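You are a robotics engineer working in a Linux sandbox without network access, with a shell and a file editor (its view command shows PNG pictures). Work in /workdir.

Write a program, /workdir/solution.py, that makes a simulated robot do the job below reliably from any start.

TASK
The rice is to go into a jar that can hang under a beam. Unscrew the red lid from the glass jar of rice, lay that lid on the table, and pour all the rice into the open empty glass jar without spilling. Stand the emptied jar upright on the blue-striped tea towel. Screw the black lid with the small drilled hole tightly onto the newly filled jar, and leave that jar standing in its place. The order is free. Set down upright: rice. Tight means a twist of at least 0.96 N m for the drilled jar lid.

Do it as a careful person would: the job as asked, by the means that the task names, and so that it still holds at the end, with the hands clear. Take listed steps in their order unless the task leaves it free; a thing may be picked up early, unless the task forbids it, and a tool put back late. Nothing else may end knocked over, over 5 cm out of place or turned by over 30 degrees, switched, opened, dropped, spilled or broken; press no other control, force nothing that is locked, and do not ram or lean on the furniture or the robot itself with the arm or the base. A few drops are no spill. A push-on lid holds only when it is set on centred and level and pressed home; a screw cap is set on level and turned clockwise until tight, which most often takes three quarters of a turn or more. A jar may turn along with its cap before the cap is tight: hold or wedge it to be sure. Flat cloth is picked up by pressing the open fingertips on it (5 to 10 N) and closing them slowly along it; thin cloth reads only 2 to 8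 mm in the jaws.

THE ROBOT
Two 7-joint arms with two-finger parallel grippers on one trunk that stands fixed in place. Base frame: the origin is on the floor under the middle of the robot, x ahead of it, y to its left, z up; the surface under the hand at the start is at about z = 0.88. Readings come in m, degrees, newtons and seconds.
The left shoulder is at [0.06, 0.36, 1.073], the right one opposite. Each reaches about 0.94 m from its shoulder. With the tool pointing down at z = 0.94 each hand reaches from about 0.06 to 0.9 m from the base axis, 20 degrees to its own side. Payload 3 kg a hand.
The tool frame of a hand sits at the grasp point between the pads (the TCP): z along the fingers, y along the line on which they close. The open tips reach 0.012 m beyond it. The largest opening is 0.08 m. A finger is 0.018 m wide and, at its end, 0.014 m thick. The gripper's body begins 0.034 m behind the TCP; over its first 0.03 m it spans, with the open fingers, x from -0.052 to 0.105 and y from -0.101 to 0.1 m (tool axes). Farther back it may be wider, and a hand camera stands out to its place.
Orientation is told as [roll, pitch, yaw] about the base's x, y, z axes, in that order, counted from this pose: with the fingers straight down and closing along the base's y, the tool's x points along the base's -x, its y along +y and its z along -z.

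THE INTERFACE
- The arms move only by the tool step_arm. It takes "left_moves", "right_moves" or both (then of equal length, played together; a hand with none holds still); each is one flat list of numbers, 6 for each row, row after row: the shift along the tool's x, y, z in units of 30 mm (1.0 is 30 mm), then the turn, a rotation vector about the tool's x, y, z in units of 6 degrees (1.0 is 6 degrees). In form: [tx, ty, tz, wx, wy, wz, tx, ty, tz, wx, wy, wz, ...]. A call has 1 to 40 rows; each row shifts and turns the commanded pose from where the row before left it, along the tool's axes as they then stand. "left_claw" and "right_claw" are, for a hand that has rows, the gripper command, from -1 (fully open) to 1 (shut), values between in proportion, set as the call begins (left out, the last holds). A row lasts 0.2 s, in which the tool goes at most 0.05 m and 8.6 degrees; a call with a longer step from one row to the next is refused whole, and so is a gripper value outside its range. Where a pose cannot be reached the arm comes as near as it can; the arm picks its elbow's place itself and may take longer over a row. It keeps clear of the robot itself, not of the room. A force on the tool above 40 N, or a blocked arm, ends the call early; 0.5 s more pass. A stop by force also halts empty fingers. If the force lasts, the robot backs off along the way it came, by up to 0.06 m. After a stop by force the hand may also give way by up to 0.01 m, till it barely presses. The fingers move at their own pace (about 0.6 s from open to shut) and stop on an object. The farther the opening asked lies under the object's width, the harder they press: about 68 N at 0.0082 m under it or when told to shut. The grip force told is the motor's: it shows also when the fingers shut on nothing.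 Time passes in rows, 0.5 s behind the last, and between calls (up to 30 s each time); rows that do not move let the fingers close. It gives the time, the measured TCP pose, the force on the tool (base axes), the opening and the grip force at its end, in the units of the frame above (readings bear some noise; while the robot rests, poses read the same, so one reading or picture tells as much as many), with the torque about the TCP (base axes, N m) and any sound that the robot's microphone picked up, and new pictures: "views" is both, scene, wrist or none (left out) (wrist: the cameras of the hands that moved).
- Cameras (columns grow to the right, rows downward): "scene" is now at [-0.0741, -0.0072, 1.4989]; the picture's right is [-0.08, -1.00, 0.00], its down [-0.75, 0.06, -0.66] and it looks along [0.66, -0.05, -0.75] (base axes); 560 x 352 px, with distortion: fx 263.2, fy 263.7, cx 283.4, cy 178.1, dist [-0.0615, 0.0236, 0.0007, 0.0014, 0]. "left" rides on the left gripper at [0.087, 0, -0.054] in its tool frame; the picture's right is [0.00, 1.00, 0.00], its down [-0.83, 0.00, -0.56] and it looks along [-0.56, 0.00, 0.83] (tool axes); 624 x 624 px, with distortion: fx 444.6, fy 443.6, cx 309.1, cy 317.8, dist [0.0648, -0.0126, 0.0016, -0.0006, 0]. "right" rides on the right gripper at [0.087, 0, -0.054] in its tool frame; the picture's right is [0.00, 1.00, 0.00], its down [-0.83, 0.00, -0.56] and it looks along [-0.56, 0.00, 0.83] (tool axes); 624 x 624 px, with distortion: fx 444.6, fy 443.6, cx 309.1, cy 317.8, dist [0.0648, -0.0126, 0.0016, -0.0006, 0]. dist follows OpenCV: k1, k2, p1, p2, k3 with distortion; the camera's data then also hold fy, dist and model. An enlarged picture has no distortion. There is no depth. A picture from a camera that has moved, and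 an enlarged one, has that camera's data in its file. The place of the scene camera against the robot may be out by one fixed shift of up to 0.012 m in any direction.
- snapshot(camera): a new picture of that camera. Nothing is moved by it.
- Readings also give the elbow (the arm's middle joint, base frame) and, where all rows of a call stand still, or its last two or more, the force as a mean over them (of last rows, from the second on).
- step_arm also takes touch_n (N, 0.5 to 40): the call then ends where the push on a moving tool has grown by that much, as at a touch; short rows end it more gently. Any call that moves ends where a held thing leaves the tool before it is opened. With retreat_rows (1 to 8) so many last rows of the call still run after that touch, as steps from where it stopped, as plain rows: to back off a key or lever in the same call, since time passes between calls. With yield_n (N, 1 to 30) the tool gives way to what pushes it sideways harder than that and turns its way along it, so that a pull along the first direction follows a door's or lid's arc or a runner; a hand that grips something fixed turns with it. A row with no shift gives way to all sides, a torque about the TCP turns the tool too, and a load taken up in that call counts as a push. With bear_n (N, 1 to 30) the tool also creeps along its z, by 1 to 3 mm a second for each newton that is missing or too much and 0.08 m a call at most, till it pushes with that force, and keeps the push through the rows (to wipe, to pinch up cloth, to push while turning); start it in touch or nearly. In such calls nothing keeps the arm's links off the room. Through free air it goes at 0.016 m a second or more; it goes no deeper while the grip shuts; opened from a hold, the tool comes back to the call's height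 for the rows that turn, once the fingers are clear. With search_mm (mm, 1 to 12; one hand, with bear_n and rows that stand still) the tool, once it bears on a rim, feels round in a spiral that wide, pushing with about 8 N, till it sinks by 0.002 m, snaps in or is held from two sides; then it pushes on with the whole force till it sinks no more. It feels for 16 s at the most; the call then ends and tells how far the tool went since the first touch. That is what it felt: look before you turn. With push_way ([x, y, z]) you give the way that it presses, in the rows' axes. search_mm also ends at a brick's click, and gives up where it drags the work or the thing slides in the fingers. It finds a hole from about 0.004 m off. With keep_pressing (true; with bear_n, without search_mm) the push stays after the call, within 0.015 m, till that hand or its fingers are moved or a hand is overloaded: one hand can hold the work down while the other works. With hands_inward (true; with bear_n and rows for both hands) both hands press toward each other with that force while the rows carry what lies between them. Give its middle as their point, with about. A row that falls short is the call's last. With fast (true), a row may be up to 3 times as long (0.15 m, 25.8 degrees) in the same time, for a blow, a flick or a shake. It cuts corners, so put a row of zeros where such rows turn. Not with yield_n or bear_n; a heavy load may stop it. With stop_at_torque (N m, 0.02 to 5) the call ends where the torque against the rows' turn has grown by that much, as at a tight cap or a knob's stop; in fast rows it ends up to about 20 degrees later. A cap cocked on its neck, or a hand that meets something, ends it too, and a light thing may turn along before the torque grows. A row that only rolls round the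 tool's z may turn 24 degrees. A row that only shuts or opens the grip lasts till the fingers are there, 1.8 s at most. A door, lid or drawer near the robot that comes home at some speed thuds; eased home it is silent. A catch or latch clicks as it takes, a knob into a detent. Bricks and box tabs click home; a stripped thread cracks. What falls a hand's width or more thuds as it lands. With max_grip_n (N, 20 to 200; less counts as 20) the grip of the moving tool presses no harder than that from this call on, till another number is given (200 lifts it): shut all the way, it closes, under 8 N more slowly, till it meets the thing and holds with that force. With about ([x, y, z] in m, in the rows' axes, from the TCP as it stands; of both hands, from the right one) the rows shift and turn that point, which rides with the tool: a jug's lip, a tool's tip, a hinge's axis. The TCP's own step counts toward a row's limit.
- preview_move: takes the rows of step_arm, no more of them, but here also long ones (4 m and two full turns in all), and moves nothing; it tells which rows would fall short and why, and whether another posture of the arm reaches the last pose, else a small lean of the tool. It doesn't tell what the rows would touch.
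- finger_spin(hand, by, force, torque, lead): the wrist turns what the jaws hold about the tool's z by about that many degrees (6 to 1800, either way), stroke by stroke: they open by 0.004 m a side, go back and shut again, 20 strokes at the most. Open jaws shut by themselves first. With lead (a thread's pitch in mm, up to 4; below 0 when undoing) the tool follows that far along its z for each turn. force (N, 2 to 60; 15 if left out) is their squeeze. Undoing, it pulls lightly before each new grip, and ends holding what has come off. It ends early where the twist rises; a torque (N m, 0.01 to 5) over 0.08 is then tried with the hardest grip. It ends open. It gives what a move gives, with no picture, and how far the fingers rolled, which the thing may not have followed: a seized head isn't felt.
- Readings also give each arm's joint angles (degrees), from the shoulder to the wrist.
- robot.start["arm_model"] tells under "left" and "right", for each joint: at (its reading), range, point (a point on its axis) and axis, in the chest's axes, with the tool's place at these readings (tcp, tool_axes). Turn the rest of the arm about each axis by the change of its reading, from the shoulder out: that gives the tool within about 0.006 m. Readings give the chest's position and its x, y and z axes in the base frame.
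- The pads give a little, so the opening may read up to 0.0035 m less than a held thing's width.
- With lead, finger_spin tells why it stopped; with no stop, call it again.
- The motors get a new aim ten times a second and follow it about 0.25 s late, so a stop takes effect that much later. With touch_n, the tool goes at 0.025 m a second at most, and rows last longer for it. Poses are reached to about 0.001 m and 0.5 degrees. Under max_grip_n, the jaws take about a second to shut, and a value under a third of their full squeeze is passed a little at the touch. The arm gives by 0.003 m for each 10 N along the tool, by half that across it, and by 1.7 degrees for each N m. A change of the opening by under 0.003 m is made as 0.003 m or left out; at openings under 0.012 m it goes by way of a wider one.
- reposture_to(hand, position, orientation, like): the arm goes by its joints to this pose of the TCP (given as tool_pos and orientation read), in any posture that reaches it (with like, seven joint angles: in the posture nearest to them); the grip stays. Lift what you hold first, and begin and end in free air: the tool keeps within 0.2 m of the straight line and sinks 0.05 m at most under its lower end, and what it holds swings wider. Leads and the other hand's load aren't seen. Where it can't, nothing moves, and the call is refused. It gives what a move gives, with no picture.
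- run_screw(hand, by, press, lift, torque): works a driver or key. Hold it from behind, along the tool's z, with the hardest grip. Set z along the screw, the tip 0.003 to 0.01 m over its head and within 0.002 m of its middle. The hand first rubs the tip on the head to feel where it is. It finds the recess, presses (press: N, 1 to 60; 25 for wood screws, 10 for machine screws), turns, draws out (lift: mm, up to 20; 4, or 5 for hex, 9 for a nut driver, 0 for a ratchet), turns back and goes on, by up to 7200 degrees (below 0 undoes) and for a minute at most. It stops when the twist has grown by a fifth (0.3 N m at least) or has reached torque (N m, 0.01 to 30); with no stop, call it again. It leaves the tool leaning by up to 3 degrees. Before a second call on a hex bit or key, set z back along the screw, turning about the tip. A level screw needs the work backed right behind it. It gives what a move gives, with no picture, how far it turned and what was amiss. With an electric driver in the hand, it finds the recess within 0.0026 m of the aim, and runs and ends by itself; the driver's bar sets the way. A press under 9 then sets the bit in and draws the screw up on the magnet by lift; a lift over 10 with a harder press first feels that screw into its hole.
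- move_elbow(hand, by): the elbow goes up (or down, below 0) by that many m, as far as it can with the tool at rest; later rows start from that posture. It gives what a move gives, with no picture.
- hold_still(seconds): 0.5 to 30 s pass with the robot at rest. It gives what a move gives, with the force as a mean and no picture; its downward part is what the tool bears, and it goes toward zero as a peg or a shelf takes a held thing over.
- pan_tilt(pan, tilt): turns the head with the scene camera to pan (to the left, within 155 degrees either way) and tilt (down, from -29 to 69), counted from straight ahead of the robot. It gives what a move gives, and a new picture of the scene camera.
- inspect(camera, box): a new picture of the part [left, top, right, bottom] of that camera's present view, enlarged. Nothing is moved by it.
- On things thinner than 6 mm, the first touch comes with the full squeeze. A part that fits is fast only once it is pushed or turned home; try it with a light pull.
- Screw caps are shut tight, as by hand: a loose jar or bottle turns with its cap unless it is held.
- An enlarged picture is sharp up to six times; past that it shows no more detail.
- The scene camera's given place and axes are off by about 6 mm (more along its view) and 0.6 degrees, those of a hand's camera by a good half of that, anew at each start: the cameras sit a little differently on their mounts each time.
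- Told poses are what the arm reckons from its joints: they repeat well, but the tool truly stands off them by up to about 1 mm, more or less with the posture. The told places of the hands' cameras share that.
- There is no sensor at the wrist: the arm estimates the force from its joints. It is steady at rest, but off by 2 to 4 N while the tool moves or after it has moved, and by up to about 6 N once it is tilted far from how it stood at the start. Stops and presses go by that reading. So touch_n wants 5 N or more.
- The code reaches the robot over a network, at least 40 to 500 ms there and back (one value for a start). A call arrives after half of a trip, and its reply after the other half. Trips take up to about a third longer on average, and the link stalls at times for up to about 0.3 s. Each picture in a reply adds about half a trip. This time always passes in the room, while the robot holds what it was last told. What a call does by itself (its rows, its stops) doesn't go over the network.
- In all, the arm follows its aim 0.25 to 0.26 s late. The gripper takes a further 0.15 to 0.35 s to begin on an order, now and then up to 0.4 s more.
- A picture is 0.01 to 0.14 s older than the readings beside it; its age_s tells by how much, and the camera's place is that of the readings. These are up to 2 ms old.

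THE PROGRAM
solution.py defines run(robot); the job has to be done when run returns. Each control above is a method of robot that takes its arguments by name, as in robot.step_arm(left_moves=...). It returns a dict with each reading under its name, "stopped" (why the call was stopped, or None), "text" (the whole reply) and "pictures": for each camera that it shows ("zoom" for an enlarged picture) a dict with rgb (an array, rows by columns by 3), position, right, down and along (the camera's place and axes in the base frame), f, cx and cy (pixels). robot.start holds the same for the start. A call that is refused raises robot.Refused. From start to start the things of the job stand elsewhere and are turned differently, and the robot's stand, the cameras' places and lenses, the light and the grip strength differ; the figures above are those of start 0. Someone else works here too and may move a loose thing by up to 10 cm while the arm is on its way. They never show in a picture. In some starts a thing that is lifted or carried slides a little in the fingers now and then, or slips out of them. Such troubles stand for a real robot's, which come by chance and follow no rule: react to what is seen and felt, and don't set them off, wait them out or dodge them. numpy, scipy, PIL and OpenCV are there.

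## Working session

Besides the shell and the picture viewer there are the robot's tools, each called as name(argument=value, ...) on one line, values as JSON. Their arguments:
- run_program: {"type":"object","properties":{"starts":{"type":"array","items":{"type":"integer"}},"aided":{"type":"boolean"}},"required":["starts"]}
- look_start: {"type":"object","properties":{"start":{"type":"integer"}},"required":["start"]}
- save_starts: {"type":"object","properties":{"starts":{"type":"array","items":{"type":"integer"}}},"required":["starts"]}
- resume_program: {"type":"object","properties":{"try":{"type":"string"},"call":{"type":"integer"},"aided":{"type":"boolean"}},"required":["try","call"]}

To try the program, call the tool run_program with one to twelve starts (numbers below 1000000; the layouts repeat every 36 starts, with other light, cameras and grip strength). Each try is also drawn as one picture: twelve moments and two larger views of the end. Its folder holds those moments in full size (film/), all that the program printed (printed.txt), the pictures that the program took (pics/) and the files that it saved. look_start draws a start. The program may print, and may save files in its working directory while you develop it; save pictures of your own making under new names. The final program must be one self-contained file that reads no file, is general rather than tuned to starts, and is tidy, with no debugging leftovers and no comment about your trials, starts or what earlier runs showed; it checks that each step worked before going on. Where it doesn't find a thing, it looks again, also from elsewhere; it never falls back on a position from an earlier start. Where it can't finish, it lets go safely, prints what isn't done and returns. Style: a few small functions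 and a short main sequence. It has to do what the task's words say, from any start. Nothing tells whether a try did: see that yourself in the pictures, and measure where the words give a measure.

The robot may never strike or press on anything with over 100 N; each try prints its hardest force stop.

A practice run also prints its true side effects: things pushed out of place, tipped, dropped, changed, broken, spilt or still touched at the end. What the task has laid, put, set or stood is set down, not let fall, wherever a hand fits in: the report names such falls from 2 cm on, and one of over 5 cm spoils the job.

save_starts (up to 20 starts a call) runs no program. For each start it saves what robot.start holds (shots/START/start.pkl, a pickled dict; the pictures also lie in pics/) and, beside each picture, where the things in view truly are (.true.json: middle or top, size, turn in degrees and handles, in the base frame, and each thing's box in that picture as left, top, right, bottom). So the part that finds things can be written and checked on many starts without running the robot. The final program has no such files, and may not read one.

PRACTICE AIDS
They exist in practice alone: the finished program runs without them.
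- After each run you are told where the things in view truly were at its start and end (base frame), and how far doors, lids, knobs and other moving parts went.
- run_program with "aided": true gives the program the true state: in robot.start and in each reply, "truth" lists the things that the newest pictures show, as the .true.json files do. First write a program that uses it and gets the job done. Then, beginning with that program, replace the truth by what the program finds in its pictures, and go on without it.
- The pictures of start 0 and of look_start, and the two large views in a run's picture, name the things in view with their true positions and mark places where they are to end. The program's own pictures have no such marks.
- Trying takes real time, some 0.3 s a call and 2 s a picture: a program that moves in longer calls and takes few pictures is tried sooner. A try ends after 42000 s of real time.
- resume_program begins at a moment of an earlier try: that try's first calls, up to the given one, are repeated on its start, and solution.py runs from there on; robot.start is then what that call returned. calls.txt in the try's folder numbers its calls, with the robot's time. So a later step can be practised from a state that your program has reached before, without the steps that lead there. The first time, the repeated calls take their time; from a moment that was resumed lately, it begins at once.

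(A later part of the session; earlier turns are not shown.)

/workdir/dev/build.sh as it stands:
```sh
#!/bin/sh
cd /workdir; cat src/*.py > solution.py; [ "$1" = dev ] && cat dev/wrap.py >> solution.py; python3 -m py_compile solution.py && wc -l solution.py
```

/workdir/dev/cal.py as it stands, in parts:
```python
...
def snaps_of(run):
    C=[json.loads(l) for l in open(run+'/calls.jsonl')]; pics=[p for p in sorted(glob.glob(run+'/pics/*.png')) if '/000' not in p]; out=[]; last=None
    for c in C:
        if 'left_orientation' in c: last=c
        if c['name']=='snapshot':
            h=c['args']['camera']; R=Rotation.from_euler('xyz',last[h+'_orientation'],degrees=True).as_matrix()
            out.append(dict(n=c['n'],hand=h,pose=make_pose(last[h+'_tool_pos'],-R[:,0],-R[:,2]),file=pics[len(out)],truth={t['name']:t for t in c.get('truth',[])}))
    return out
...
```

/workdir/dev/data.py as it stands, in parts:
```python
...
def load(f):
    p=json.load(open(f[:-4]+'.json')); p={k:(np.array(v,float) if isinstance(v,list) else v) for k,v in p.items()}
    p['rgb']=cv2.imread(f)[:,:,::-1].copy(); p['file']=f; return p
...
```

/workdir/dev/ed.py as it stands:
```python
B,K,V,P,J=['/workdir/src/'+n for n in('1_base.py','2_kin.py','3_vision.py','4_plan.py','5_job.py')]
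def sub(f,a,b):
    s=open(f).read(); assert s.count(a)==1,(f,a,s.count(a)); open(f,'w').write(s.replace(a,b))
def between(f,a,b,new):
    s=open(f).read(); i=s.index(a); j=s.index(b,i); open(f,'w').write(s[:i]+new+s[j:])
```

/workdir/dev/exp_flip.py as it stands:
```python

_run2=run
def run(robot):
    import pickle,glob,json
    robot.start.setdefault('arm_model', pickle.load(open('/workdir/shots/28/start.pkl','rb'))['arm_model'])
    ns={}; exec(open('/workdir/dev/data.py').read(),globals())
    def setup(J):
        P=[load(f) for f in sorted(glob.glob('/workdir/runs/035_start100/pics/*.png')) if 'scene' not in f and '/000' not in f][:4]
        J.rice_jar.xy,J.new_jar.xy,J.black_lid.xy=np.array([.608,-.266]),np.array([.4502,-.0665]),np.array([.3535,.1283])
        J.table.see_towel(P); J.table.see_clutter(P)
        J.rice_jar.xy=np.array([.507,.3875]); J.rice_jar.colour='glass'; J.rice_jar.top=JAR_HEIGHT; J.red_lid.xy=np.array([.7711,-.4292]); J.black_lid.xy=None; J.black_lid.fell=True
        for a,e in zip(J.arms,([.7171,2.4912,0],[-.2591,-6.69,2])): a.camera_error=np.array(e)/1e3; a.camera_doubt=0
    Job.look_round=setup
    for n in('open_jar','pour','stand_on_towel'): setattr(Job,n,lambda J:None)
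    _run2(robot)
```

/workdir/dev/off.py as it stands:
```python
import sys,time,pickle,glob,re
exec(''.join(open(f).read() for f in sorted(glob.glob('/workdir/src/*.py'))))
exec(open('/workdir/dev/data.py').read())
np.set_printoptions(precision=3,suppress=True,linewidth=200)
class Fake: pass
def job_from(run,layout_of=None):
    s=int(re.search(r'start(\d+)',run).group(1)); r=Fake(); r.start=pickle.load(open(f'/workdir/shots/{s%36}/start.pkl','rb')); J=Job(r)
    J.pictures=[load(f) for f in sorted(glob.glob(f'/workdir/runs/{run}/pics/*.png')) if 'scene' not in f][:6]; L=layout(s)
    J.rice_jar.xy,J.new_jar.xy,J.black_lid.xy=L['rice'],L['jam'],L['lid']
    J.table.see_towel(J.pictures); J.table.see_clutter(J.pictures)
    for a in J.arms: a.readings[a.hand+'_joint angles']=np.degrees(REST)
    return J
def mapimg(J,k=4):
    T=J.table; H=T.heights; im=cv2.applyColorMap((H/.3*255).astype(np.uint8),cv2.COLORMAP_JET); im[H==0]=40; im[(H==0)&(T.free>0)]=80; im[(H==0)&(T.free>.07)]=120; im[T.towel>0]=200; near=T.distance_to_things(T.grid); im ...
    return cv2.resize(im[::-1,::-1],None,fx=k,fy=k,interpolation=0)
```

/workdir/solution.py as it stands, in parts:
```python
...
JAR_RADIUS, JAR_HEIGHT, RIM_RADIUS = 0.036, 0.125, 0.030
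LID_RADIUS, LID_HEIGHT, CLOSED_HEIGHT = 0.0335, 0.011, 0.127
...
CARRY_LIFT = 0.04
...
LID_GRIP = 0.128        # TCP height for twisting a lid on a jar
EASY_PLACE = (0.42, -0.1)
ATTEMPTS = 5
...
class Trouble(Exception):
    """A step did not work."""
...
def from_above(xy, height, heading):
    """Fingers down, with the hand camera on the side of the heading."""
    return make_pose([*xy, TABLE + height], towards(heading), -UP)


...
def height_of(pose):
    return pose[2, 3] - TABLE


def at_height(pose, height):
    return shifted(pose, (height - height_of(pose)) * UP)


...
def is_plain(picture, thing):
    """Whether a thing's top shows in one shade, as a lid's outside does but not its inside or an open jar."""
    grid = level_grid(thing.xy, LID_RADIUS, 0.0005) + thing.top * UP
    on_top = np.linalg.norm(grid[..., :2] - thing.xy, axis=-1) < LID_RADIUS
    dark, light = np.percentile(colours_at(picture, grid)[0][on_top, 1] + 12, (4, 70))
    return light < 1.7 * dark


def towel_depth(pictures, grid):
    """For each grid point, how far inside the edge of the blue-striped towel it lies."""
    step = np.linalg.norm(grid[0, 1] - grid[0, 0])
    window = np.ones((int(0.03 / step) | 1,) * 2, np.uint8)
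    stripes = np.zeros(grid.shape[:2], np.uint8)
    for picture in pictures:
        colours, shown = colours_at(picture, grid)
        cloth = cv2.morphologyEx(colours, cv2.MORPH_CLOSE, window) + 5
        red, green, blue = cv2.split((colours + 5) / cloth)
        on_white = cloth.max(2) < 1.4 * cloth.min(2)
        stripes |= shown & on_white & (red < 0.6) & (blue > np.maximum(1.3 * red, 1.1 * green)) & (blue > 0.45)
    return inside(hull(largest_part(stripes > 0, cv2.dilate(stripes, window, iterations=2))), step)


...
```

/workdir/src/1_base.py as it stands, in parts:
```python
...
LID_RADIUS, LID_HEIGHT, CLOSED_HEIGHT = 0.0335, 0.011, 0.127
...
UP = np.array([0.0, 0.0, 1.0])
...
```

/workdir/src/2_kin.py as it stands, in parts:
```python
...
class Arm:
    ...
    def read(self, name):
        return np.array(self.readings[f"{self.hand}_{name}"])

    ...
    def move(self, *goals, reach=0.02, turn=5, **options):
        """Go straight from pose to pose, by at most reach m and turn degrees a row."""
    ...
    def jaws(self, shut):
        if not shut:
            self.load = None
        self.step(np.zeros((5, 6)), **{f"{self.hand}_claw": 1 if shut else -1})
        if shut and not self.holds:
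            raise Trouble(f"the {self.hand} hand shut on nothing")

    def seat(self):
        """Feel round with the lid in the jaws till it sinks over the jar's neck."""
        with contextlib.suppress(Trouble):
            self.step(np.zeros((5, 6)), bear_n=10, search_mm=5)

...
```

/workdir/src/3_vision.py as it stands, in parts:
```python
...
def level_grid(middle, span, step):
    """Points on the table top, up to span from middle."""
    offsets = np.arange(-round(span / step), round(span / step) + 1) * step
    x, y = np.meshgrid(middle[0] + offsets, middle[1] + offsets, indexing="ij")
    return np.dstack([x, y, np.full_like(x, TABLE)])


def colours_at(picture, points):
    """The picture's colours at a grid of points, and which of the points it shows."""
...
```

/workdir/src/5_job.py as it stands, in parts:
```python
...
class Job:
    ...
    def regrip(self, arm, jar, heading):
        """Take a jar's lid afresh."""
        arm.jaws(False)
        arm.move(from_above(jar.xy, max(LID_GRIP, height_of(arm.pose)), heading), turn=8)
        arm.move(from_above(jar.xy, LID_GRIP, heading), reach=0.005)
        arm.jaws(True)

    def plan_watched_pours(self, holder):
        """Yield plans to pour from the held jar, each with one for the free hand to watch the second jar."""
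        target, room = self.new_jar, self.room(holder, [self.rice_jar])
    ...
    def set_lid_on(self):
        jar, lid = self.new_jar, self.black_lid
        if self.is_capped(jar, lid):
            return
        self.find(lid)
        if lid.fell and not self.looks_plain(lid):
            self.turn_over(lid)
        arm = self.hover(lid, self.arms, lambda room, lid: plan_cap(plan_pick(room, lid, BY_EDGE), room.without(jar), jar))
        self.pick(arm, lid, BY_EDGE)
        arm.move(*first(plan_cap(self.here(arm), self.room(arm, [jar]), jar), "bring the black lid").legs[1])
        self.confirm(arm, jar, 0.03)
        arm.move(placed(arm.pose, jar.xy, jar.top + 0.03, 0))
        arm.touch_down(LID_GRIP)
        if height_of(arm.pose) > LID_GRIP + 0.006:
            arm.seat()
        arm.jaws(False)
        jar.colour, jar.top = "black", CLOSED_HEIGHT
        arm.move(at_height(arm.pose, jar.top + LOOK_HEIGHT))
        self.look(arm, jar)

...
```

resume_program(try="035_start100", call=183, aided=true)

```text
start 100: the program ran to its end; ended at 787 s after 201 calls; force stops 0; side effects: jar a/cap on the floor; jar a/cap was dropped, not set down; picture: runs/036_start100/film.png
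truly, at the start (base frame, m): rice jar middle [0.608, -0.266, 0.942], turned 58.0 degrees; jam jar middle [0.45, -0.067, 0.942], turned 101.0 degrees; tea towel middle [0.546, 0.404, 0.881], its own corners [[0.325, 0.366, 0.882], [0.495, 0.193, 0.881], [0.757, 0.442, 0.882], [0.586, 0.615, 0.882]], 100% lying open; jar lid middle [0.608, -0.266, 1.001], turned 58.0 degrees
truly, at the end (base frame, m): rice jar middle [0.51, 0.386, 0.943], turned 150.0 degrees; jam jar middle [0.448, -0.075, 0.942], turned 102.0 degrees; tea towel middle [0.546, 0.404, 0.881], its own corners [[0.325, 0.366, 0.882], [0.495, 0.193, 0.881], [0.757, 0.442, 0.882], [0.586, 0.615, 0.882]], 100% lying open
truly, parts that move: drill driver chuck turns from 0 (shut) to 360 (open) degrees: 0 at the start, 0 to 0 on the way, 0 at the end; gear slider slides from 0 (shut) to 10 (open) mm: 0 at the start, 0 to 0 on the way, 0 at the end; drill driver direction switch slides from -4 (shut) to 4 (open) mm: 4 at the start, 4 to 4 on the way, 4 at the end; drill driver trigger slides from 0 (shut) to 9 (open) mm: -0 at the start, -0 to -0 on the way, -0 at the end; drill driver battery release turns from 0 (shut) to 10 (open) degrees: -0 at the start, -0 to -0 on the way, -0 at the end
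While tightening the black lid: the black lid does not get tight.
Done.
```

```bash
cd /workdir; ls runs/036_start100 runs/036_start100/film; cut -c1-190 runs/036_start100/log.txt | head -70
```

```text
runs/036_start100:
calls.jsonl
calls.txt
film
film.png
log.txt
pics
printed.txt
solution.py

runs/036_start100/film:
00_0s.png
01_35s.png
02_60s.png
03_95s.png
04_135s.png
05_168s.png
06_240s.png
07_303s.png
08_436s.png
09_616s.png
10_687s.png
11_787s.png
0 t=331 look_round
0 t=331 pour
0 t=331 stand_on_towel
0 t=331 set_lid_on
0 t=331 is_capped second jar black lid
4 t=337 survey 
4 t=337 withdraw
30 t=371   look right black lid [ 0.574  -0.1413] shift 1.5 match 0.85 err None tool None
35 t=377 pick right black lid 
36 t=377   look right black lid [ 0.574  -0.1408] shift 0.5 match 0.84 err None tool None
38 t=381    right {'touch_n': 8} [0.5738, -0.1411, 0.8934] F [1.1, 1.8, 1.4] Tz -0.05 0.07 w 0.08 g 0.1 
40 t=389    moved drilled jar lid [0.45, -0.067, 1.138] tilt 180  in right [0 0 7]
41 t=389   look right second jar [ 0.4507 -0.067 ] shift 0.7 match 0.68 err [0.7 0. ] tool [ 0.6 -0.4]
43 t=394    right {'touch_n': 6} [0.4513, -0.067, 1.0182] F [0.6, 0.3, 1.4] Tz 0.14 -0.07 w 0.0665 g 57.4 ight hand): the force on the tool changed by as much as was asked; the commanded pos
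45 t=396    right {'touch_n': 6} [0.4512, -0.0669, 1.0182] F [0.7, 1.3, 1.2] Tz 0.06 -0.07 w 0.0665 g 58.2 ght hand): the force on the tool changed by as much as was asked; the commanded pos
46 t=413    right {'bear_n': 10, 'search_mm': 5} [0.4565, -0.0662, 1.0176] F [-0.7, 1.6, 9.4] Tz 0.08 0.05 w 0.0663 g 56.9  lid -165.0 [0.457, -0.066, 1.011] jar 101.0
47 t=416    moved drilled jar lid [0.454, -0.072, 1.01] tilt 180  in right [0 6 8]
49 t=418   look right second jar [ 0.4537 -0.0715] shift 5.4 match 0.70 err [ 3.7 -4.5] tool [5.5 2. ]
49 t=418 tighten
49 t=418 hold second jar
49 t=418   plan_hold second jar [ 0.4537 -0.0715] 24 [('right', 120, np.float64(10.9)), ('right', 120, np.float64(10.9))] 3s
55 t=429   look right second jar [ 0.4517 -0.068 ] shift 4.0 match 0.61 err [ 1.7 -1. ] tool [-0.  1.]
62 t=439   look left second jar [ 0.4517 -0.07  ] shift 2.0 match 0.70 err [ 1.7 -3. ] tool [-3.4 -0. ]
65 t=443   look left second jar [ 0.4517 -0.07  ] shift 0.0 match 0.71 err [ 1.7 -3. ] tool [-3.4 -0. ]
71 t=458    left {'bear_n': 8, 'stop_at_torque': 1.4} [0.4521, -0.0711, 1.0082] F [0.7, -2.8, 10.3] Tz 0.03 -0.09 w 0.0673 g 67.9  lid 139.0 [0.453, -0.074, 1.011] jar 101.0
76 t=471    left {'bear_n': 8, 'stop_at_torque': 1.4} [0.4527, -0.0714, 1.0076] F [1.6, -1.7, 7.2] Tz -0.06 0.14 w 0.0684 g 67.4  lid 82.0 [0.453, -0.074, 1.011] jar 101.0
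81 t=484    left {'bear_n': 8, 'stop_at_torque': 1.4} [0.4522, -0.0706, 1.0083] F [0.1, -4.2, 5.7] Tz -0.08 0.14 w 0.0691 g 68.4  lid 26.0 [0.452, -0.074, 1.011] jar 102.0
86 t=498    moved drilled jar lid [0.453, -0.075, 1.011] tilt 180  in left [-4  0 -3] in right [69 -2 -1]
86 t=498    left {'bear_n': 8, 'stop_at_torque': 1.4} [0.4525, -0.0714, 1.0082] F [-1.0, -1.2, 9.9] Tz 0.0 -0.1 w 0.0694 g 68.2  lid -30.0 [0.453, -0.075, 1.011] jar 102.0
91 t=522    left {'bear_n': 10, 'search_mm': 5} [0.4556, -0.0643, 1.0079] F [-2.0, -2.2, 7.6] Tz -0.11 0.09 w 0.0694 g 68.0  lid -32.0 [0.458, -0.067, 1.011] jar 102.0
92 t=528    moved drilled jar lid [0.455, -0.069, 1.011] tilt 180  in left [-4  1 -3] in right [69  3  3]
92 t=528    left {'bear_n': 8, 'stop_at_torque': 1.4} [0.4544, -0.0652, 1.008] F [-2.0, -3.6, 8.9] Tz 0.06 0.11 w 0.0694 g 68.2  lid -88.0 [0.455, -0.069, 1.011] jar 102.0
96 t=535    moved drilled jar lid [0.452, -0.072, 1.011] tilt 180  in left [-2 -1 -3] in right [69 -1  2]
97 t=541    left {'bear_n': 8, 'stop_at_torque': 1.4} [0.4516, -0.0708, 1.0074] F [-1.0, -1.7, 7.9] Tz 0.0 0.17 w 0.0694 g 68.0  lid -144.0 [0.452, -0.073, 1.011] jar 102.0
102 t=555    left {'bear_n': 8, 'stop_at_torque': 1.4} [0.4525, -0.0709, 1.0082] F [0.4, -0.7, 7.8] Tz -0.05 0.21 w 0.0688 g 68.1  lid 161.0 [0.453, -0.073, 1.011] jar 102.0
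107 t=569    left {'bear_n': 8, 'stop_at_torque': 1.4} [0.4521, -0.0711, 1.0086] F [-1.1, -2.6, 8.7] Tz -0.04 0.03 w 0.0675 g 67.6  lid 106.0 [0.452, -0.073, 1.011] jar 102.0
112 t=582    left {'bear_n': 8, 'stop_at_torque': 1.4} [0.4523, -0.0708, 1.0079] F [-1.8, -1.5, 7.6] Tz -0.26 0.02 w 0.0675 g 68.0  lid 49.0 [0.453, -0.074, 1.011] jar 102.0
112 t=582   !! tighten the black lid does not get tight 
112 t=582 withdraw
118 t=596    moved jam jar [0.447, -0.071, 0.943] tilt 0  in right [ 1 -4  6]
118 t=596    moved drilled jar lid [0.45, -0.078, 1.01] tilt 180  in right [68 -5 -2]
119 t=598    moved jam jar [0.448, -0.074, 0.942] tilt 0 FREE (was [0.447, -0.071, 0.943])
124 t=606 tighten
124 t=606 hold second jar
124 t=606   plan_hold second jar [ 0.4517 -0.07  ] 24 [('right', 120, np.float64(10.9)), ('right', 120, np.float64(10.9))] 3s
130 t=617   look right second jar [ 0.4457 -0.0715] shift 6.2 match 0.56 err [-2.3  2.5] tool [-0.  -0.7]
137 t=628   look left second jar [ 0.4492 -0.0775] shift 6.9 match 0.69 err [ 1.2 -3.5] tool [-3.6 -0.7]
140 t=632   look left second jar [ 0.4487 -0.078 ] shift 0.7 match 0.68 err [ 1.7 -4. ] tool [-4.3 -0.5]
146 t=646    left {'bear_n': 8, 'stop_at_torque': 1.4} [0.449, -0.0784, 1.0077] F [-0.5, -1.0, 7.4] Tz 0.08 -0.24 w 0.0688 g 67.6  lid -5.0 [0.449, -0.081, 1.011] jar 104.0
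151 t=660    left {'bear_n': 8, 'stop_at_torque': 1.4} [0.4489, -0.0787, 1.0078] F [-0.2, -1.2, 8.5] Tz -0.01 0.2 w 0.0694 g 67.6  lid -61.0 [0.45, -0.081, 1.011] jar 104.0
156 t=673    left {'bear_n': 8, 'stop_at_torque': 1.4} [0.4491, -0.0786, 1.0082] F [0.0, -2.0, 7.9] Tz -0.08 -0.02 w 0.0696 g 67.7  lid -117.0 [0.45, -0.081, 1.011] jar 104.0
161 t=686    left {'bear_n': 8, 'stop_at_torque': 1.4} [0.4488, -0.0787, 1.0083] F [1.4, -1.5, 7.0] Tz -0.06 -0.16 w 0.0693 g 67.9  lid -173.0 [0.449, -0.081, 1.011] jar 104.0
166 t=711    moved drilled jar lid [0.457, -0.081, 1.011] tilt 180  in left [-2 -1 -3] in right [69  6 -3]
166 t=711    left {'bear_n': 10, 'search_mm': 5} [0.4557, -0.0794, 1.0076] F [-0.9, 0.0, 8.0] Tz -0.13 0.14 w 0.0684 g 66.7  lid -173.0 [0.457, -0.081, 1.011] jar 104.0
167 t=717    left {'bear_n': 8, 'stop_at_torque': 1.4} [0.4515, -0.0835, 1.0078] F [-5.4, -7.0, 8.7] Tz 0.06 0.06 w 0.0683 g 67.2  lid 131.0 [0.452, -0.086, 1.011] jar 104.0
169 t=722    moved drilled jar lid [0.459, -0.085, 1.011] tilt 180  in left [-11  -6  -8] in right [69  4 -8]
172 t=731    moved drilled jar lid [0.45, -0.092, 1.011] tilt 180  in left [-13   1  -4] in right [69 -6 -9]
172 t=731    left {'bear_n': 8, 'stop_at_torque': 1.4} [0.4487, -0.0786, 1.0074] F [-0.5, -2.1, 7.4] Tz -0.05 0.21 w 0.0672 g 67.4  lid 81.0 [0.45, -0.092, 1.011] jar 105.0
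174 t=736    moved drilled jar lid [0.457, -0.091, 1.01] tilt 180  in left [-14  -7  -6] in right [ 68   0 -12]
176 t=739    moved drilled jar lid [0.46, -0.086, 1.011] tilt 180  in left [-14  -1  -3] in right [69  5 -9]
177 t=745    left {'bear_n': 8, 'stop_at_torque': 1.4} [0.4487, -0.0791, 1.0078] F [0.6, -3.2, 7.6] Tz 0.0 0.04 w 0.0658 g 68.1  lid 32.0 [0.449, -0.094, 1.011] jar 105.0
179 t=750    moved drilled jar lid [0.461, -0.093, 1.01] tilt 180  in left [-19  -7  -6] in right [ 68   3 -15]
181 t=752    moved drilled jar lid [0.518, -0.107, 0.966] tilt 180  in left [-74  10  42] in right [ 24  46 -55]
182 t=754    left {'bear_n': 8, 'stop_at_torque': 1.4} [0.4506, -0.0767, 1.0079] F [-1.2, -0.4, -0.4] Tz -0.08 0.0 w 0.0595 g 67.8 ft hand): the torque grew by the amount asked; the commande
182 t=754 withdraw
190 t=770    moved drilled jar lid [0.549, -0.172, 1.124] tilt 180  in right [ 24  45 -55]
191 t=772    moved drilled jar lid [0.471, -0.247, 1.109] tilt 134  in right [ 15 -42   7]
195 t=778 put_back
195 t=778 check second jar
199 t=783   look left second jar [ 0.4482 -0.068 ] shift 10.0 match 0.46 err [0.2 7. ] tool [ 6.2 -3.3]
```

View /workdir/runs/036_start100/film.png

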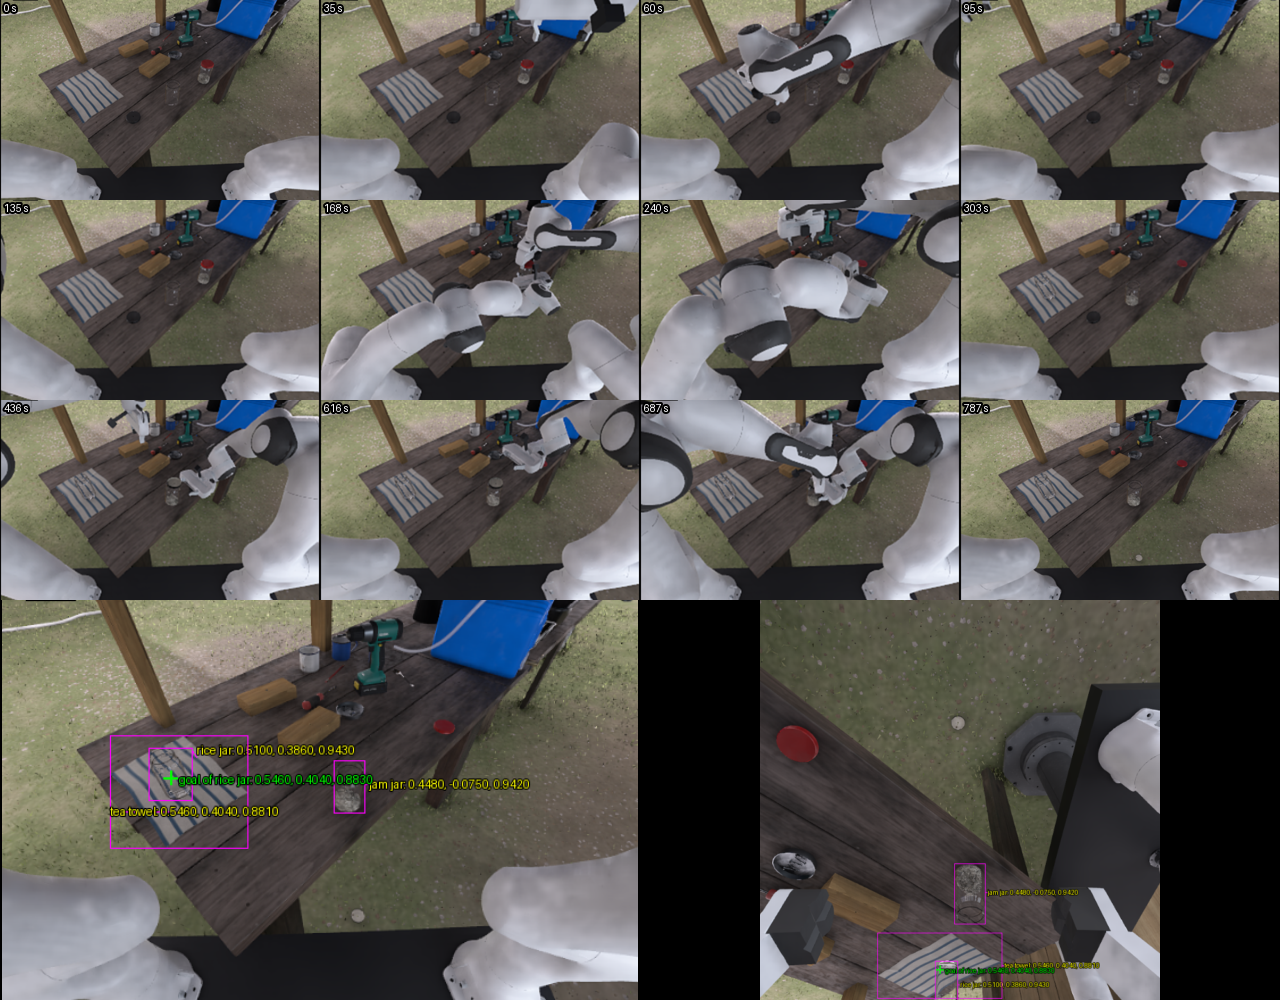

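```bash
cd /workdir; grep -h "search_mm" runs/03[1-5]*/log.txt | grep -v "'left.*1.00[78]" | awk '{for(i=1;i<=NF;i++) if($i=="F") printf "%s ", $(i-1)}'; echo; cat > dev/t_pale3.py <<'E'
exec(open('/workdir/dev/cal.py').read().rsplit("if __name__",1)[0])
VAR=[(.0335,4,70),(.036,5,50),(.036,4,70),(.037,5,60),(.038,6,55),(.036,2,60)]
def ratios(p,xy,top):
    g=level_grid(xy,.042,.0005)+top*UP; c=colours_at(p,g)[0][...,1]+12; out=[]
    for d in((0,0),(1.5,0),(-1.5,0),(0,1.5),(0,-1.5)):
        r=np.linalg.norm(g[...,:2]-xy-np.array(d)/1e3,axis=-1); out.append([np.percentile(c[r<R],b)/np.percentile(c[r<R],a) for R,a,b in VAR])
    return out
G={k:[] for k in('up','down','open','closed','redopen','redclosed')}
for run in sorted(glob.glob('/workdir/runs/03[1-6]*')):
    log=open(run+'/log.txt').read(); k=0
    if '036' in run:
        fs=[f for f in sorted(glob.glob(run+'/pics/*_right.png'))]; continue
    S={x['n']:x for x in snaps_of(run)}
    for m in re.finditer(r'^(\d+) t=\d+ +look (\w+) (.*?) \[ *(\S+) +([^\s\]]+)',log,re.M):
        x=S[int(m[1])]; xy=np.array([float(m[4]),float(m[5])]); pre=log[:m.start()]; key=None; top=.127
        if x['pose'][2,2]>-.9: continue
        if m[3]=='black lid': key='down' if 'start100' in run and x['n']>200 else 'up'; top=LID_HEIGHT
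        if m[3]=='second jar' and 'set_lid_on' in pre and 'tighten' not in pre and 'start100' not in run: k+=1; key='closed' if k>1 else 'open'
        if m[3]=='second jar' and 'put_back' in pre: key='closed'
        if m[3]=='rice jar' and 'unscrew' not in pre: key='redclosed'
        if key: G[key]+=ratios(load(x['file']),xy,top)
for k,v in G.items():
    if v: print(k,len(v),'min',np.min(v,0),'max',np.max(v,0))
E
python3 dev/t_pale3.py
```

```text
1.0115] 1.0121] 1.0118] 1.0132] 1.0142] 1.0133] 1.0129] 1.0188] 1.0074] 1.0079] 1.0068] 1.0081] 1.0137] 1.0133] 
up 650 min [1.072 1.054 1.092 1.071 1.066 1.083] max [1.386 1.263 1.431 1.363 1.315 1.516]
down 15 min [1.493 2.065 2.349 2.207 2.101 2.572] max [2.616 2.355 2.668 2.483 2.348 2.875]
open 175 min [1.779 1.503 1.78  1.604 1.42  1.97 ] max [3.335 2.594 3.213 2.707 2.376 3.43 ]
closed 360 min [1.091 1.072 1.11  1.087 1.076 1.099] max [1.528 1.396 1.562 1.492 1.459 1.512]
redclosed 360 min [1.141 1.101 1.166 1.141 1.127 1.144] max [1.465 1.302 1.534 1.451 1.393 1.47 ]
```

```bash
cd /workdir; python3 - <<'E'
exec(open('/workdir/dev/ed.py').read())
between(V,'    grid = level_grid(thing.xy, LID_RADIUS, 0.0005)','def towel_depth','''    grid = level_grid(thing.xy, JAR_RADIUS, 0.0005) + thing.top * UP
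    on_top = np.linalg.norm(grid[..., :2] - thing.xy, axis=-1) < JAR_RADIUS
    dark, light = np.percentile(colours_at(picture, grid)[0][on_top, 1] + 12, (2, 60))
    return light < 1.75 * dark


''')
sub(B,"EASY_PLACE =","SEATED = 0.1355         # TCP height under which a carried lid has sunk over the neck\nEASY_PLACE =")
sub(J,'''        if height_of(arm.pose) > LID_GRIP + 0.006:
            arm.seat()
''','''        if height_of(arm.pose) > SEATED:
            arm.seat()
        if height_of(arm.pose) > SEATED:
            arm.move(at_height(arm.pose, jar.top + CARRY_LIFT + 0.02))
            raise Trouble("the black lid does not sink over the neck")
''')
sub(J,'''        arm.move(from_above(jar.xy, LID_GRIP, heading), reach=0.005)
        arm.jaws(True)
''','''        arm.move(from_above(jar.xy, LID_GRIP, heading), reach=0.005)
        arm.jaws(True)
        if arm.read("width") < 2 * LID_RADIUS - 0.003:
            raise Trouble(f"there is no lid on the {jar.name}")
''')
E
sed -n '/def seat/,/def touch_down/p' src/2_kin.py; sed -n '/def set_lid_on/,/def tighten/p' src/5_job.py; dev/build.sh dev; cat dev/exp_flip.py >> solution.py
```

```text
    def seat(self):
        """Feel round with the lid in the jaws till it sinks over the jar's neck."""
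        with contextlib.suppress(Trouble):
            self.step(np.zeros((5, 6)), bear_n=10, search_mm=5)

    def touch_down(self, height):
    def set_lid_on(self):
        jar, lid = self.new_jar, self.black_lid
        if self.is_capped(jar, lid):
            return
        self.find(lid)
        if lid.fell and not self.looks_plain(lid):
            self.turn_over(lid)
        arm = self.hover(lid, self.arms, lambda room, lid: plan_cap(plan_pick(room, lid, BY_EDGE), room.without(jar), jar))
        self.pick(arm, lid, BY_EDGE)
        arm.move(*first(plan_cap(self.here(arm), self.room(arm, [jar]), jar), "bring the black lid").legs[1])
        self.confirm(arm, jar, 0.03)
        arm.move(placed(arm.pose, jar.xy, jar.top + 0.03, 0))
        arm.touch_down(LID_GRIP)
        if height_of(arm.pose) > SEATED:
            arm.seat()
        if height_of(arm.pose) > SEATED:
            arm.move(at_height(arm.pose, jar.top + CARRY_LIFT + 0.02))
            raise Trouble("the black lid does not sink over the neck")
        arm.jaws(False)
        jar.colour, jar.top = "black", CLOSED_HEIGHT
        arm.move(at_height(arm.pose, jar.top + LOOK_HEIGHT))
        self.look(arm, jar)

    def tighten(self):
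1253 solution.py
```

resume_program(try="035_start100", call=183, aided=true)

```text
start 100: the program ran to its end; ended at 587 s after 146 calls; force stops 0; side effects: none; picture: runs/037_start100/film.png
truly, at the start (base frame, m): rice jar middle [0.608, -0.266, 0.942], turned 58.0 degrees; jam jar middle [0.45, -0.067, 0.942], turned 101.0 degrees; tea towel middle [0.546, 0.404, 0.881], its own corners [[0.325, 0.366, 0.882], [0.495, 0.193, 0.881], [0.757, 0.442, 0.882], [0.586, 0.615, 0.882]], 100% lying open; jar lid middle [0.608, -0.266, 1.001], turned 58.0 degrees
truly, at the end (base frame, m): rice jar middle [0.51, 0.386, 0.943], turned 150.0 degrees; jam jar middle [0.452, -0.068, 0.942], turned 99.0 degrees; tea towel middle [0.546, 0.404, 0.881], its own corners [[0.325, 0.366, 0.882], [0.495, 0.193, 0.881], [0.757, 0.442, 0.882], [0.586, 0.615, 0.882]], 100% lying open
truly, parts that move: drill driver chuck turns from 0 (shut) to 360 (open) degrees: 0 at the start, 0 to 0 on the way, 0 at the end
Done.
```

```bash
cd /workdir; cut -c1-190 runs/037_start100/log.txt | head -50; ls runs/037_start100/film
```

```text
0 t=331 look_round
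0 t=331 pour
0 t=331 stand_on_towel
0 t=331 set_lid_on
0 t=331 is_capped second jar black lid
4 t=338 survey 
4 t=338 withdraw
30 t=372   look right black lid [ 0.574  -0.1413] shift 1.5 match 0.84 err None tool None
32 t=374 turn_over black lid
35 t=378 pick right black lid 
36 t=378   look right black lid [ 0.574  -0.1413] shift 0.0 match 0.83 err None tool None
38 t=382    right {'touch_n': 8} [0.5743, -0.1409, 0.8941] F [1.4, 1.2, 2.1] Tz 0.01 0.02 w 0.08 g 0.1 
40 t=386    moved drilled jar lid [0.574, -0.141, 1.012] tilt 180  in right [0 0 8]
68 t=432 set_down left
69 t=441    left {'touch_n': 6} [0.5205, -0.1662, 0.9515] F [-0.1, -1.5, -0.3] Tz 0.03 -0.02 w 0.0661 g 67.7 
70 t=447    moved drilled jar lid [0.52, -0.167, 0.886] tilt 0  in left [1 1 8]
70 t=447    left {'touch_n': 6} [0.5202, -0.1663, 0.8941] F [-0.6, -3.2, 1.2] Tz 0.22 -0.07 w 0.0661 g 67.7 
72 t=452 check black lid
81 t=464   look right black lid [ 0.5202 -0.1658] shift 0.5 match 0.56 err [-0.8  1.2] tool [-1.4  0.1]
84 t=470 pick right black lid 
85 t=470   look right black lid [ 0.5202 -0.1658] shift 0.0 match 0.51 err [-0.8  1.2] tool [-1.4  0.1]
87 t=474    right {'touch_n': 8} [0.5197, -0.1659, 0.8941] F [1.4, -0.1, -0.3] Tz 0.17 0.0 w 0.08 g 0.0 
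90 t=481   look right second jar [ 0.4507 -0.0665] shift 0.5 match 0.67 err [0.7 0.5] tool [-0.1 -0.9]
92 t=486    right {'touch_n': 6} [0.4508, -0.0666, 1.0135] F [-0.9, 1.3, 2.1] Tz 0.25 -0.01 w 0.0661 g 67.7 ight hand): the force on the tool changed by as much as was asked; the commanded p
95 t=490   look right second jar [ 0.4502 -0.066 ] shift 0.7 match 0.62 err [-0.8  2. ] tool [-2.1 -0.3]
95 t=490 tighten
95 t=490 hold second jar
95 t=490   plan_hold second jar [ 0.4502 -0.066 ] 24 [('right', 120, np.float64(10.9)), ('right', 120, np.float64(10.9))] 3s
101 t=501   look right second jar [ 0.4507 -0.0655] shift 0.7 match 0.60 err [-0.3  2.5] tool [0. 1.]
108 t=512   look left second jar [ 0.4502 -0.066 ] shift 0.7 match 0.73 err [-0.8  2. ] tool [2.1 0.3]
111 t=516   look left second jar [ 0.4502 -0.066 ] shift 0.0 match 0.77 err [-0.8  2. ] tool [2.1 0.3]
117 t=530    left {'bear_n': 8, 'stop_at_torque': 1.4} [0.4509, -0.066, 1.0067] F [-3.5, -0.9, 6.6] Tz 0.02 -0.01 w 0.0665 g 67.5  lid -72.0 [0.451, -0.068, 1.003] jar 101.0
122 t=545    left {'bear_n': 8, 'stop_at_torque': 1.4} [0.4507, -0.066, 1.0066] F [-0.6, 0.4, 9.7] Tz -0.12 0.0 w 0.0676 g 67.3  lid -128.0 [0.451, -0.068, 1.002] jar 101.0
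127 t=557    left {'bear_n': 8, 'stop_at_torque': 1.4} [0.4508, -0.0662, 1.0075] F [-1.6, 0.2, 0.2] Tz -0.07 0.2 w 0.0679 g 67.7 eft hand): the torque grew by the amount asked; the commanded
127 t=557 withdraw
140 t=581 put_back
140 t=581 check second jar
144 t=584   look left second jar [ 0.4507 -0.066 ] shift 0.5 match 0.78 err [-1.3  2. ] tool [ 1.1 -2.1]
144 t=584 withdraw
00_329s.png
01_347s.png
02_366s.png
03_386s.png
04_409s.png
05_431s.png
06_456s.png
07_481s.png
08_508s.png
09_536s.png
10_565s.png
11_587s.png
```

View /workdir/runs/037_start100/film.png

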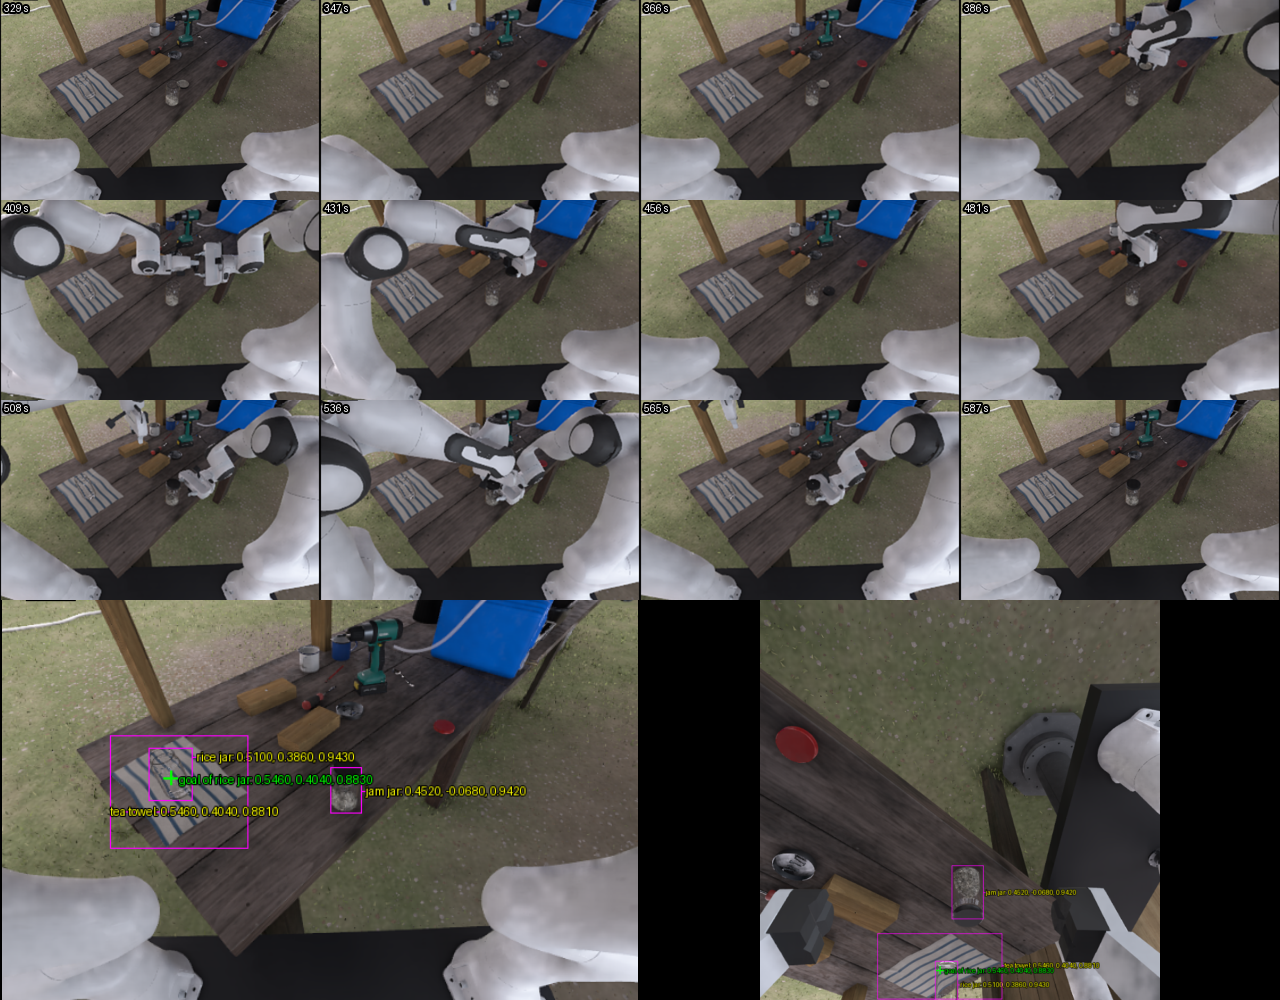

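```bash
cd /workdir; cp -r src dev/src_v5; cat > solution.py <<'E'
import numpy as np
def run(robot):
    def st(tag,o):
        s=robot.snapshot(camera='left'); s2=robot.snapshot(camera='right'); T={t['name']:t for x in(s,s2) for t in x['truth']}
        print(tag,'hand yaw',o['left_orientation'][2],'Tz',o['left_wrist_torque'][2],o['right_wrist_torque'][2],'lid',T.get('drilled jar lid',{}).get('yaw'),'jar',T.get('jam jar',{}).get('yaw'),o['stopped'])
    st('start',robot.start)
    for i in range(12):
        o=robot.step_arm(left_moves=[0,0,0,0,0,-1/6]*1+[0]*18); st('undo %d'%i,o)
E
grep -n "step_arm" runs/037_start100/calls.txt | sed -n '1,3p'; wc -l runs/037_start100/calls.txt; grep -n " 55[0-9].* s" runs/037_start100/calls.txt
```

```text
32:32 51.3 s step_arm
36:36 57.8 s step_arm
38:38 60.1 s step_arm
329 runs/037_start100/calls.txt
309:309 551.7 s step_arm
310:310 556.8 s step_arm
311:311 558.6 s step_arm
```

resume_program(try="037_start100", call=310, aided=true)

```text
start 100: the program ran to its end; ended at 574 s after 38 calls; force stops 0; side effects: jar a is still touched; jar a/cap is still touched; picture: runs/038_start100/film.png
truly, at the start (base frame, m): rice jar middle [0.608, -0.266, 0.942], turned 58.0 degrees; jam jar middle [0.45, -0.067, 0.942], turned 101.0 degrees; tea towel middle [0.546, 0.404, 0.881], its own corners [[0.325, 0.366, 0.882], [0.495, 0.193, 0.881], [0.757, 0.442, 0.882], [0.586, 0.615, 0.882]], 100% lying open; jar lid middle [0.608, -0.266, 1.001], turned 58.0 degrees
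truly, at the end (base frame, m): rice jar middle [0.51, 0.386, 0.943], turned 150.0 degrees; jam jar middle [0.451, -0.067, 0.943], turned 103.0 degrees; tea towel middle [0.546, 0.404, 0.881], its own corners [[0.325, 0.366, 0.882], [0.495, 0.193, 0.881], [0.757, 0.442, 0.882], [0.586, 0.615, 0.882]], 100% lying open; drilled jar lid middle [0.451, -0.067, 1.002], turned -146.0 degrees; timber block middle [0.742, 0.022, 0.902], turned -41.0 degrees
truly, parts that move: drill driver chuck turns from 0 (shut) to 360 (open) degrees: 0 at the start, 0 to 0 on the way, 0 at the end
start hand yaw -60.3 Tz -0.6 0.73 lid -156.0 jar 100.0 stopped in row 17 (left hand): the torque grew by the amount asked; the commanded pose is now the measured one
undo 0 hand yaw -59.9 Tz -0.58 0.72 lid -155.0 jar 100.0 None
undo 1 hand yaw -59.4 Tz -0.59 0.94 lid -155.0 jar 101.0 None
undo 2 hand yaw -58.6 Tz -1.09 1.28 lid -154.0 jar 101.0 None
undo 3 hand yaw -57.8 Tz -1.21 1.38 lid -153.0 jar 102.0 None
undo 4 hand yaw -57.0 Tz -1.28 1.43 lid -153.0 jar 103.0 None
undo 5 hand yaw -56.3 Tz -1.24 1.48 lid -152.0 jar 103.0 None
undo 6 hand yaw -55.1 Tz -1.41 1.49 lid -151.0 jar 103.0 None
undo 7 hand yaw -54.5 Tz -1.52 1.56 lid -150.0 jar 103.0 None
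undo 8 hand yaw -53.2 Tz -1.5 1.51 lid -149.0 jar 103.0 None
undo 9 hand yaw -51.9 Tz -1.28 1.4 lid -148.0 jar 103.0 None
undo 10 hand yaw -50.9 Tz -1.32 1.37 lid -147.0 jar 103.0 None
undo 11 hand yaw -49.7 Tz -1.05 1.21 lid -146.0 jar 103.0 None
```

```bash
cd /workdir; dev/build.sh; python3 -m pyflakes solution.py 2>&1 | head; awk 'length>120{print FILENAME":"FNR": "length}' src/*.py; python3 - <<'E'
import ast,re,collections
s=open('/workdir/solution.py').read(); t=ast.parse(s)
names=[n.name for n in ast.walk(t) if isinstance(n,(ast.FunctionDef,ast.ClassDef))]+[x.id for n in t.body if isinstance(n,ast.Assign) for tg in n.targets for x in ast.walk(tg) if isinstance(x,ast.Name)]+[a.asname or a.name for n in t.body if isinstance(n,(ast.Import,ast.ImportFrom)) for a in n.names]
print([n for n in names if len(re.findall(r'\b'+n+r'\b',s))<2])
print(len([n for n in ast.walk(t) if isinstance(n,ast.FunctionDef)]),sorted([(n.end_lineno-n.lineno+1,n.name) for n in ast.walk(t) if isinstance(n,ast.FunctionDef)])[-12:])
E
```

```text
1188 solution.py
python3.13: No module named pyflakes
src/1_base.py:117: 124
src/4_plan.py:85: 125
src/4_plan.py:95: 121
src/4_plan.py:140: 124
src/4_plan.py:167: 135
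src/5_job.py:81: 123
src/5_job.py:175: 126
src/5_job.py:265: 122
src/5_job.py:382: 123
['run']
133 [(14, 'travel'), (14, 'unscrew'), (15, 'balls'), (15, 'plan_hold'), (15, 'see_clutter'), (16, 'hold'), (17, 'tip'), (17, 'turn_over'), (19, 'pour'), (22, 'run'), (22, 'set_lid_on'), (28, 'extend')]
```

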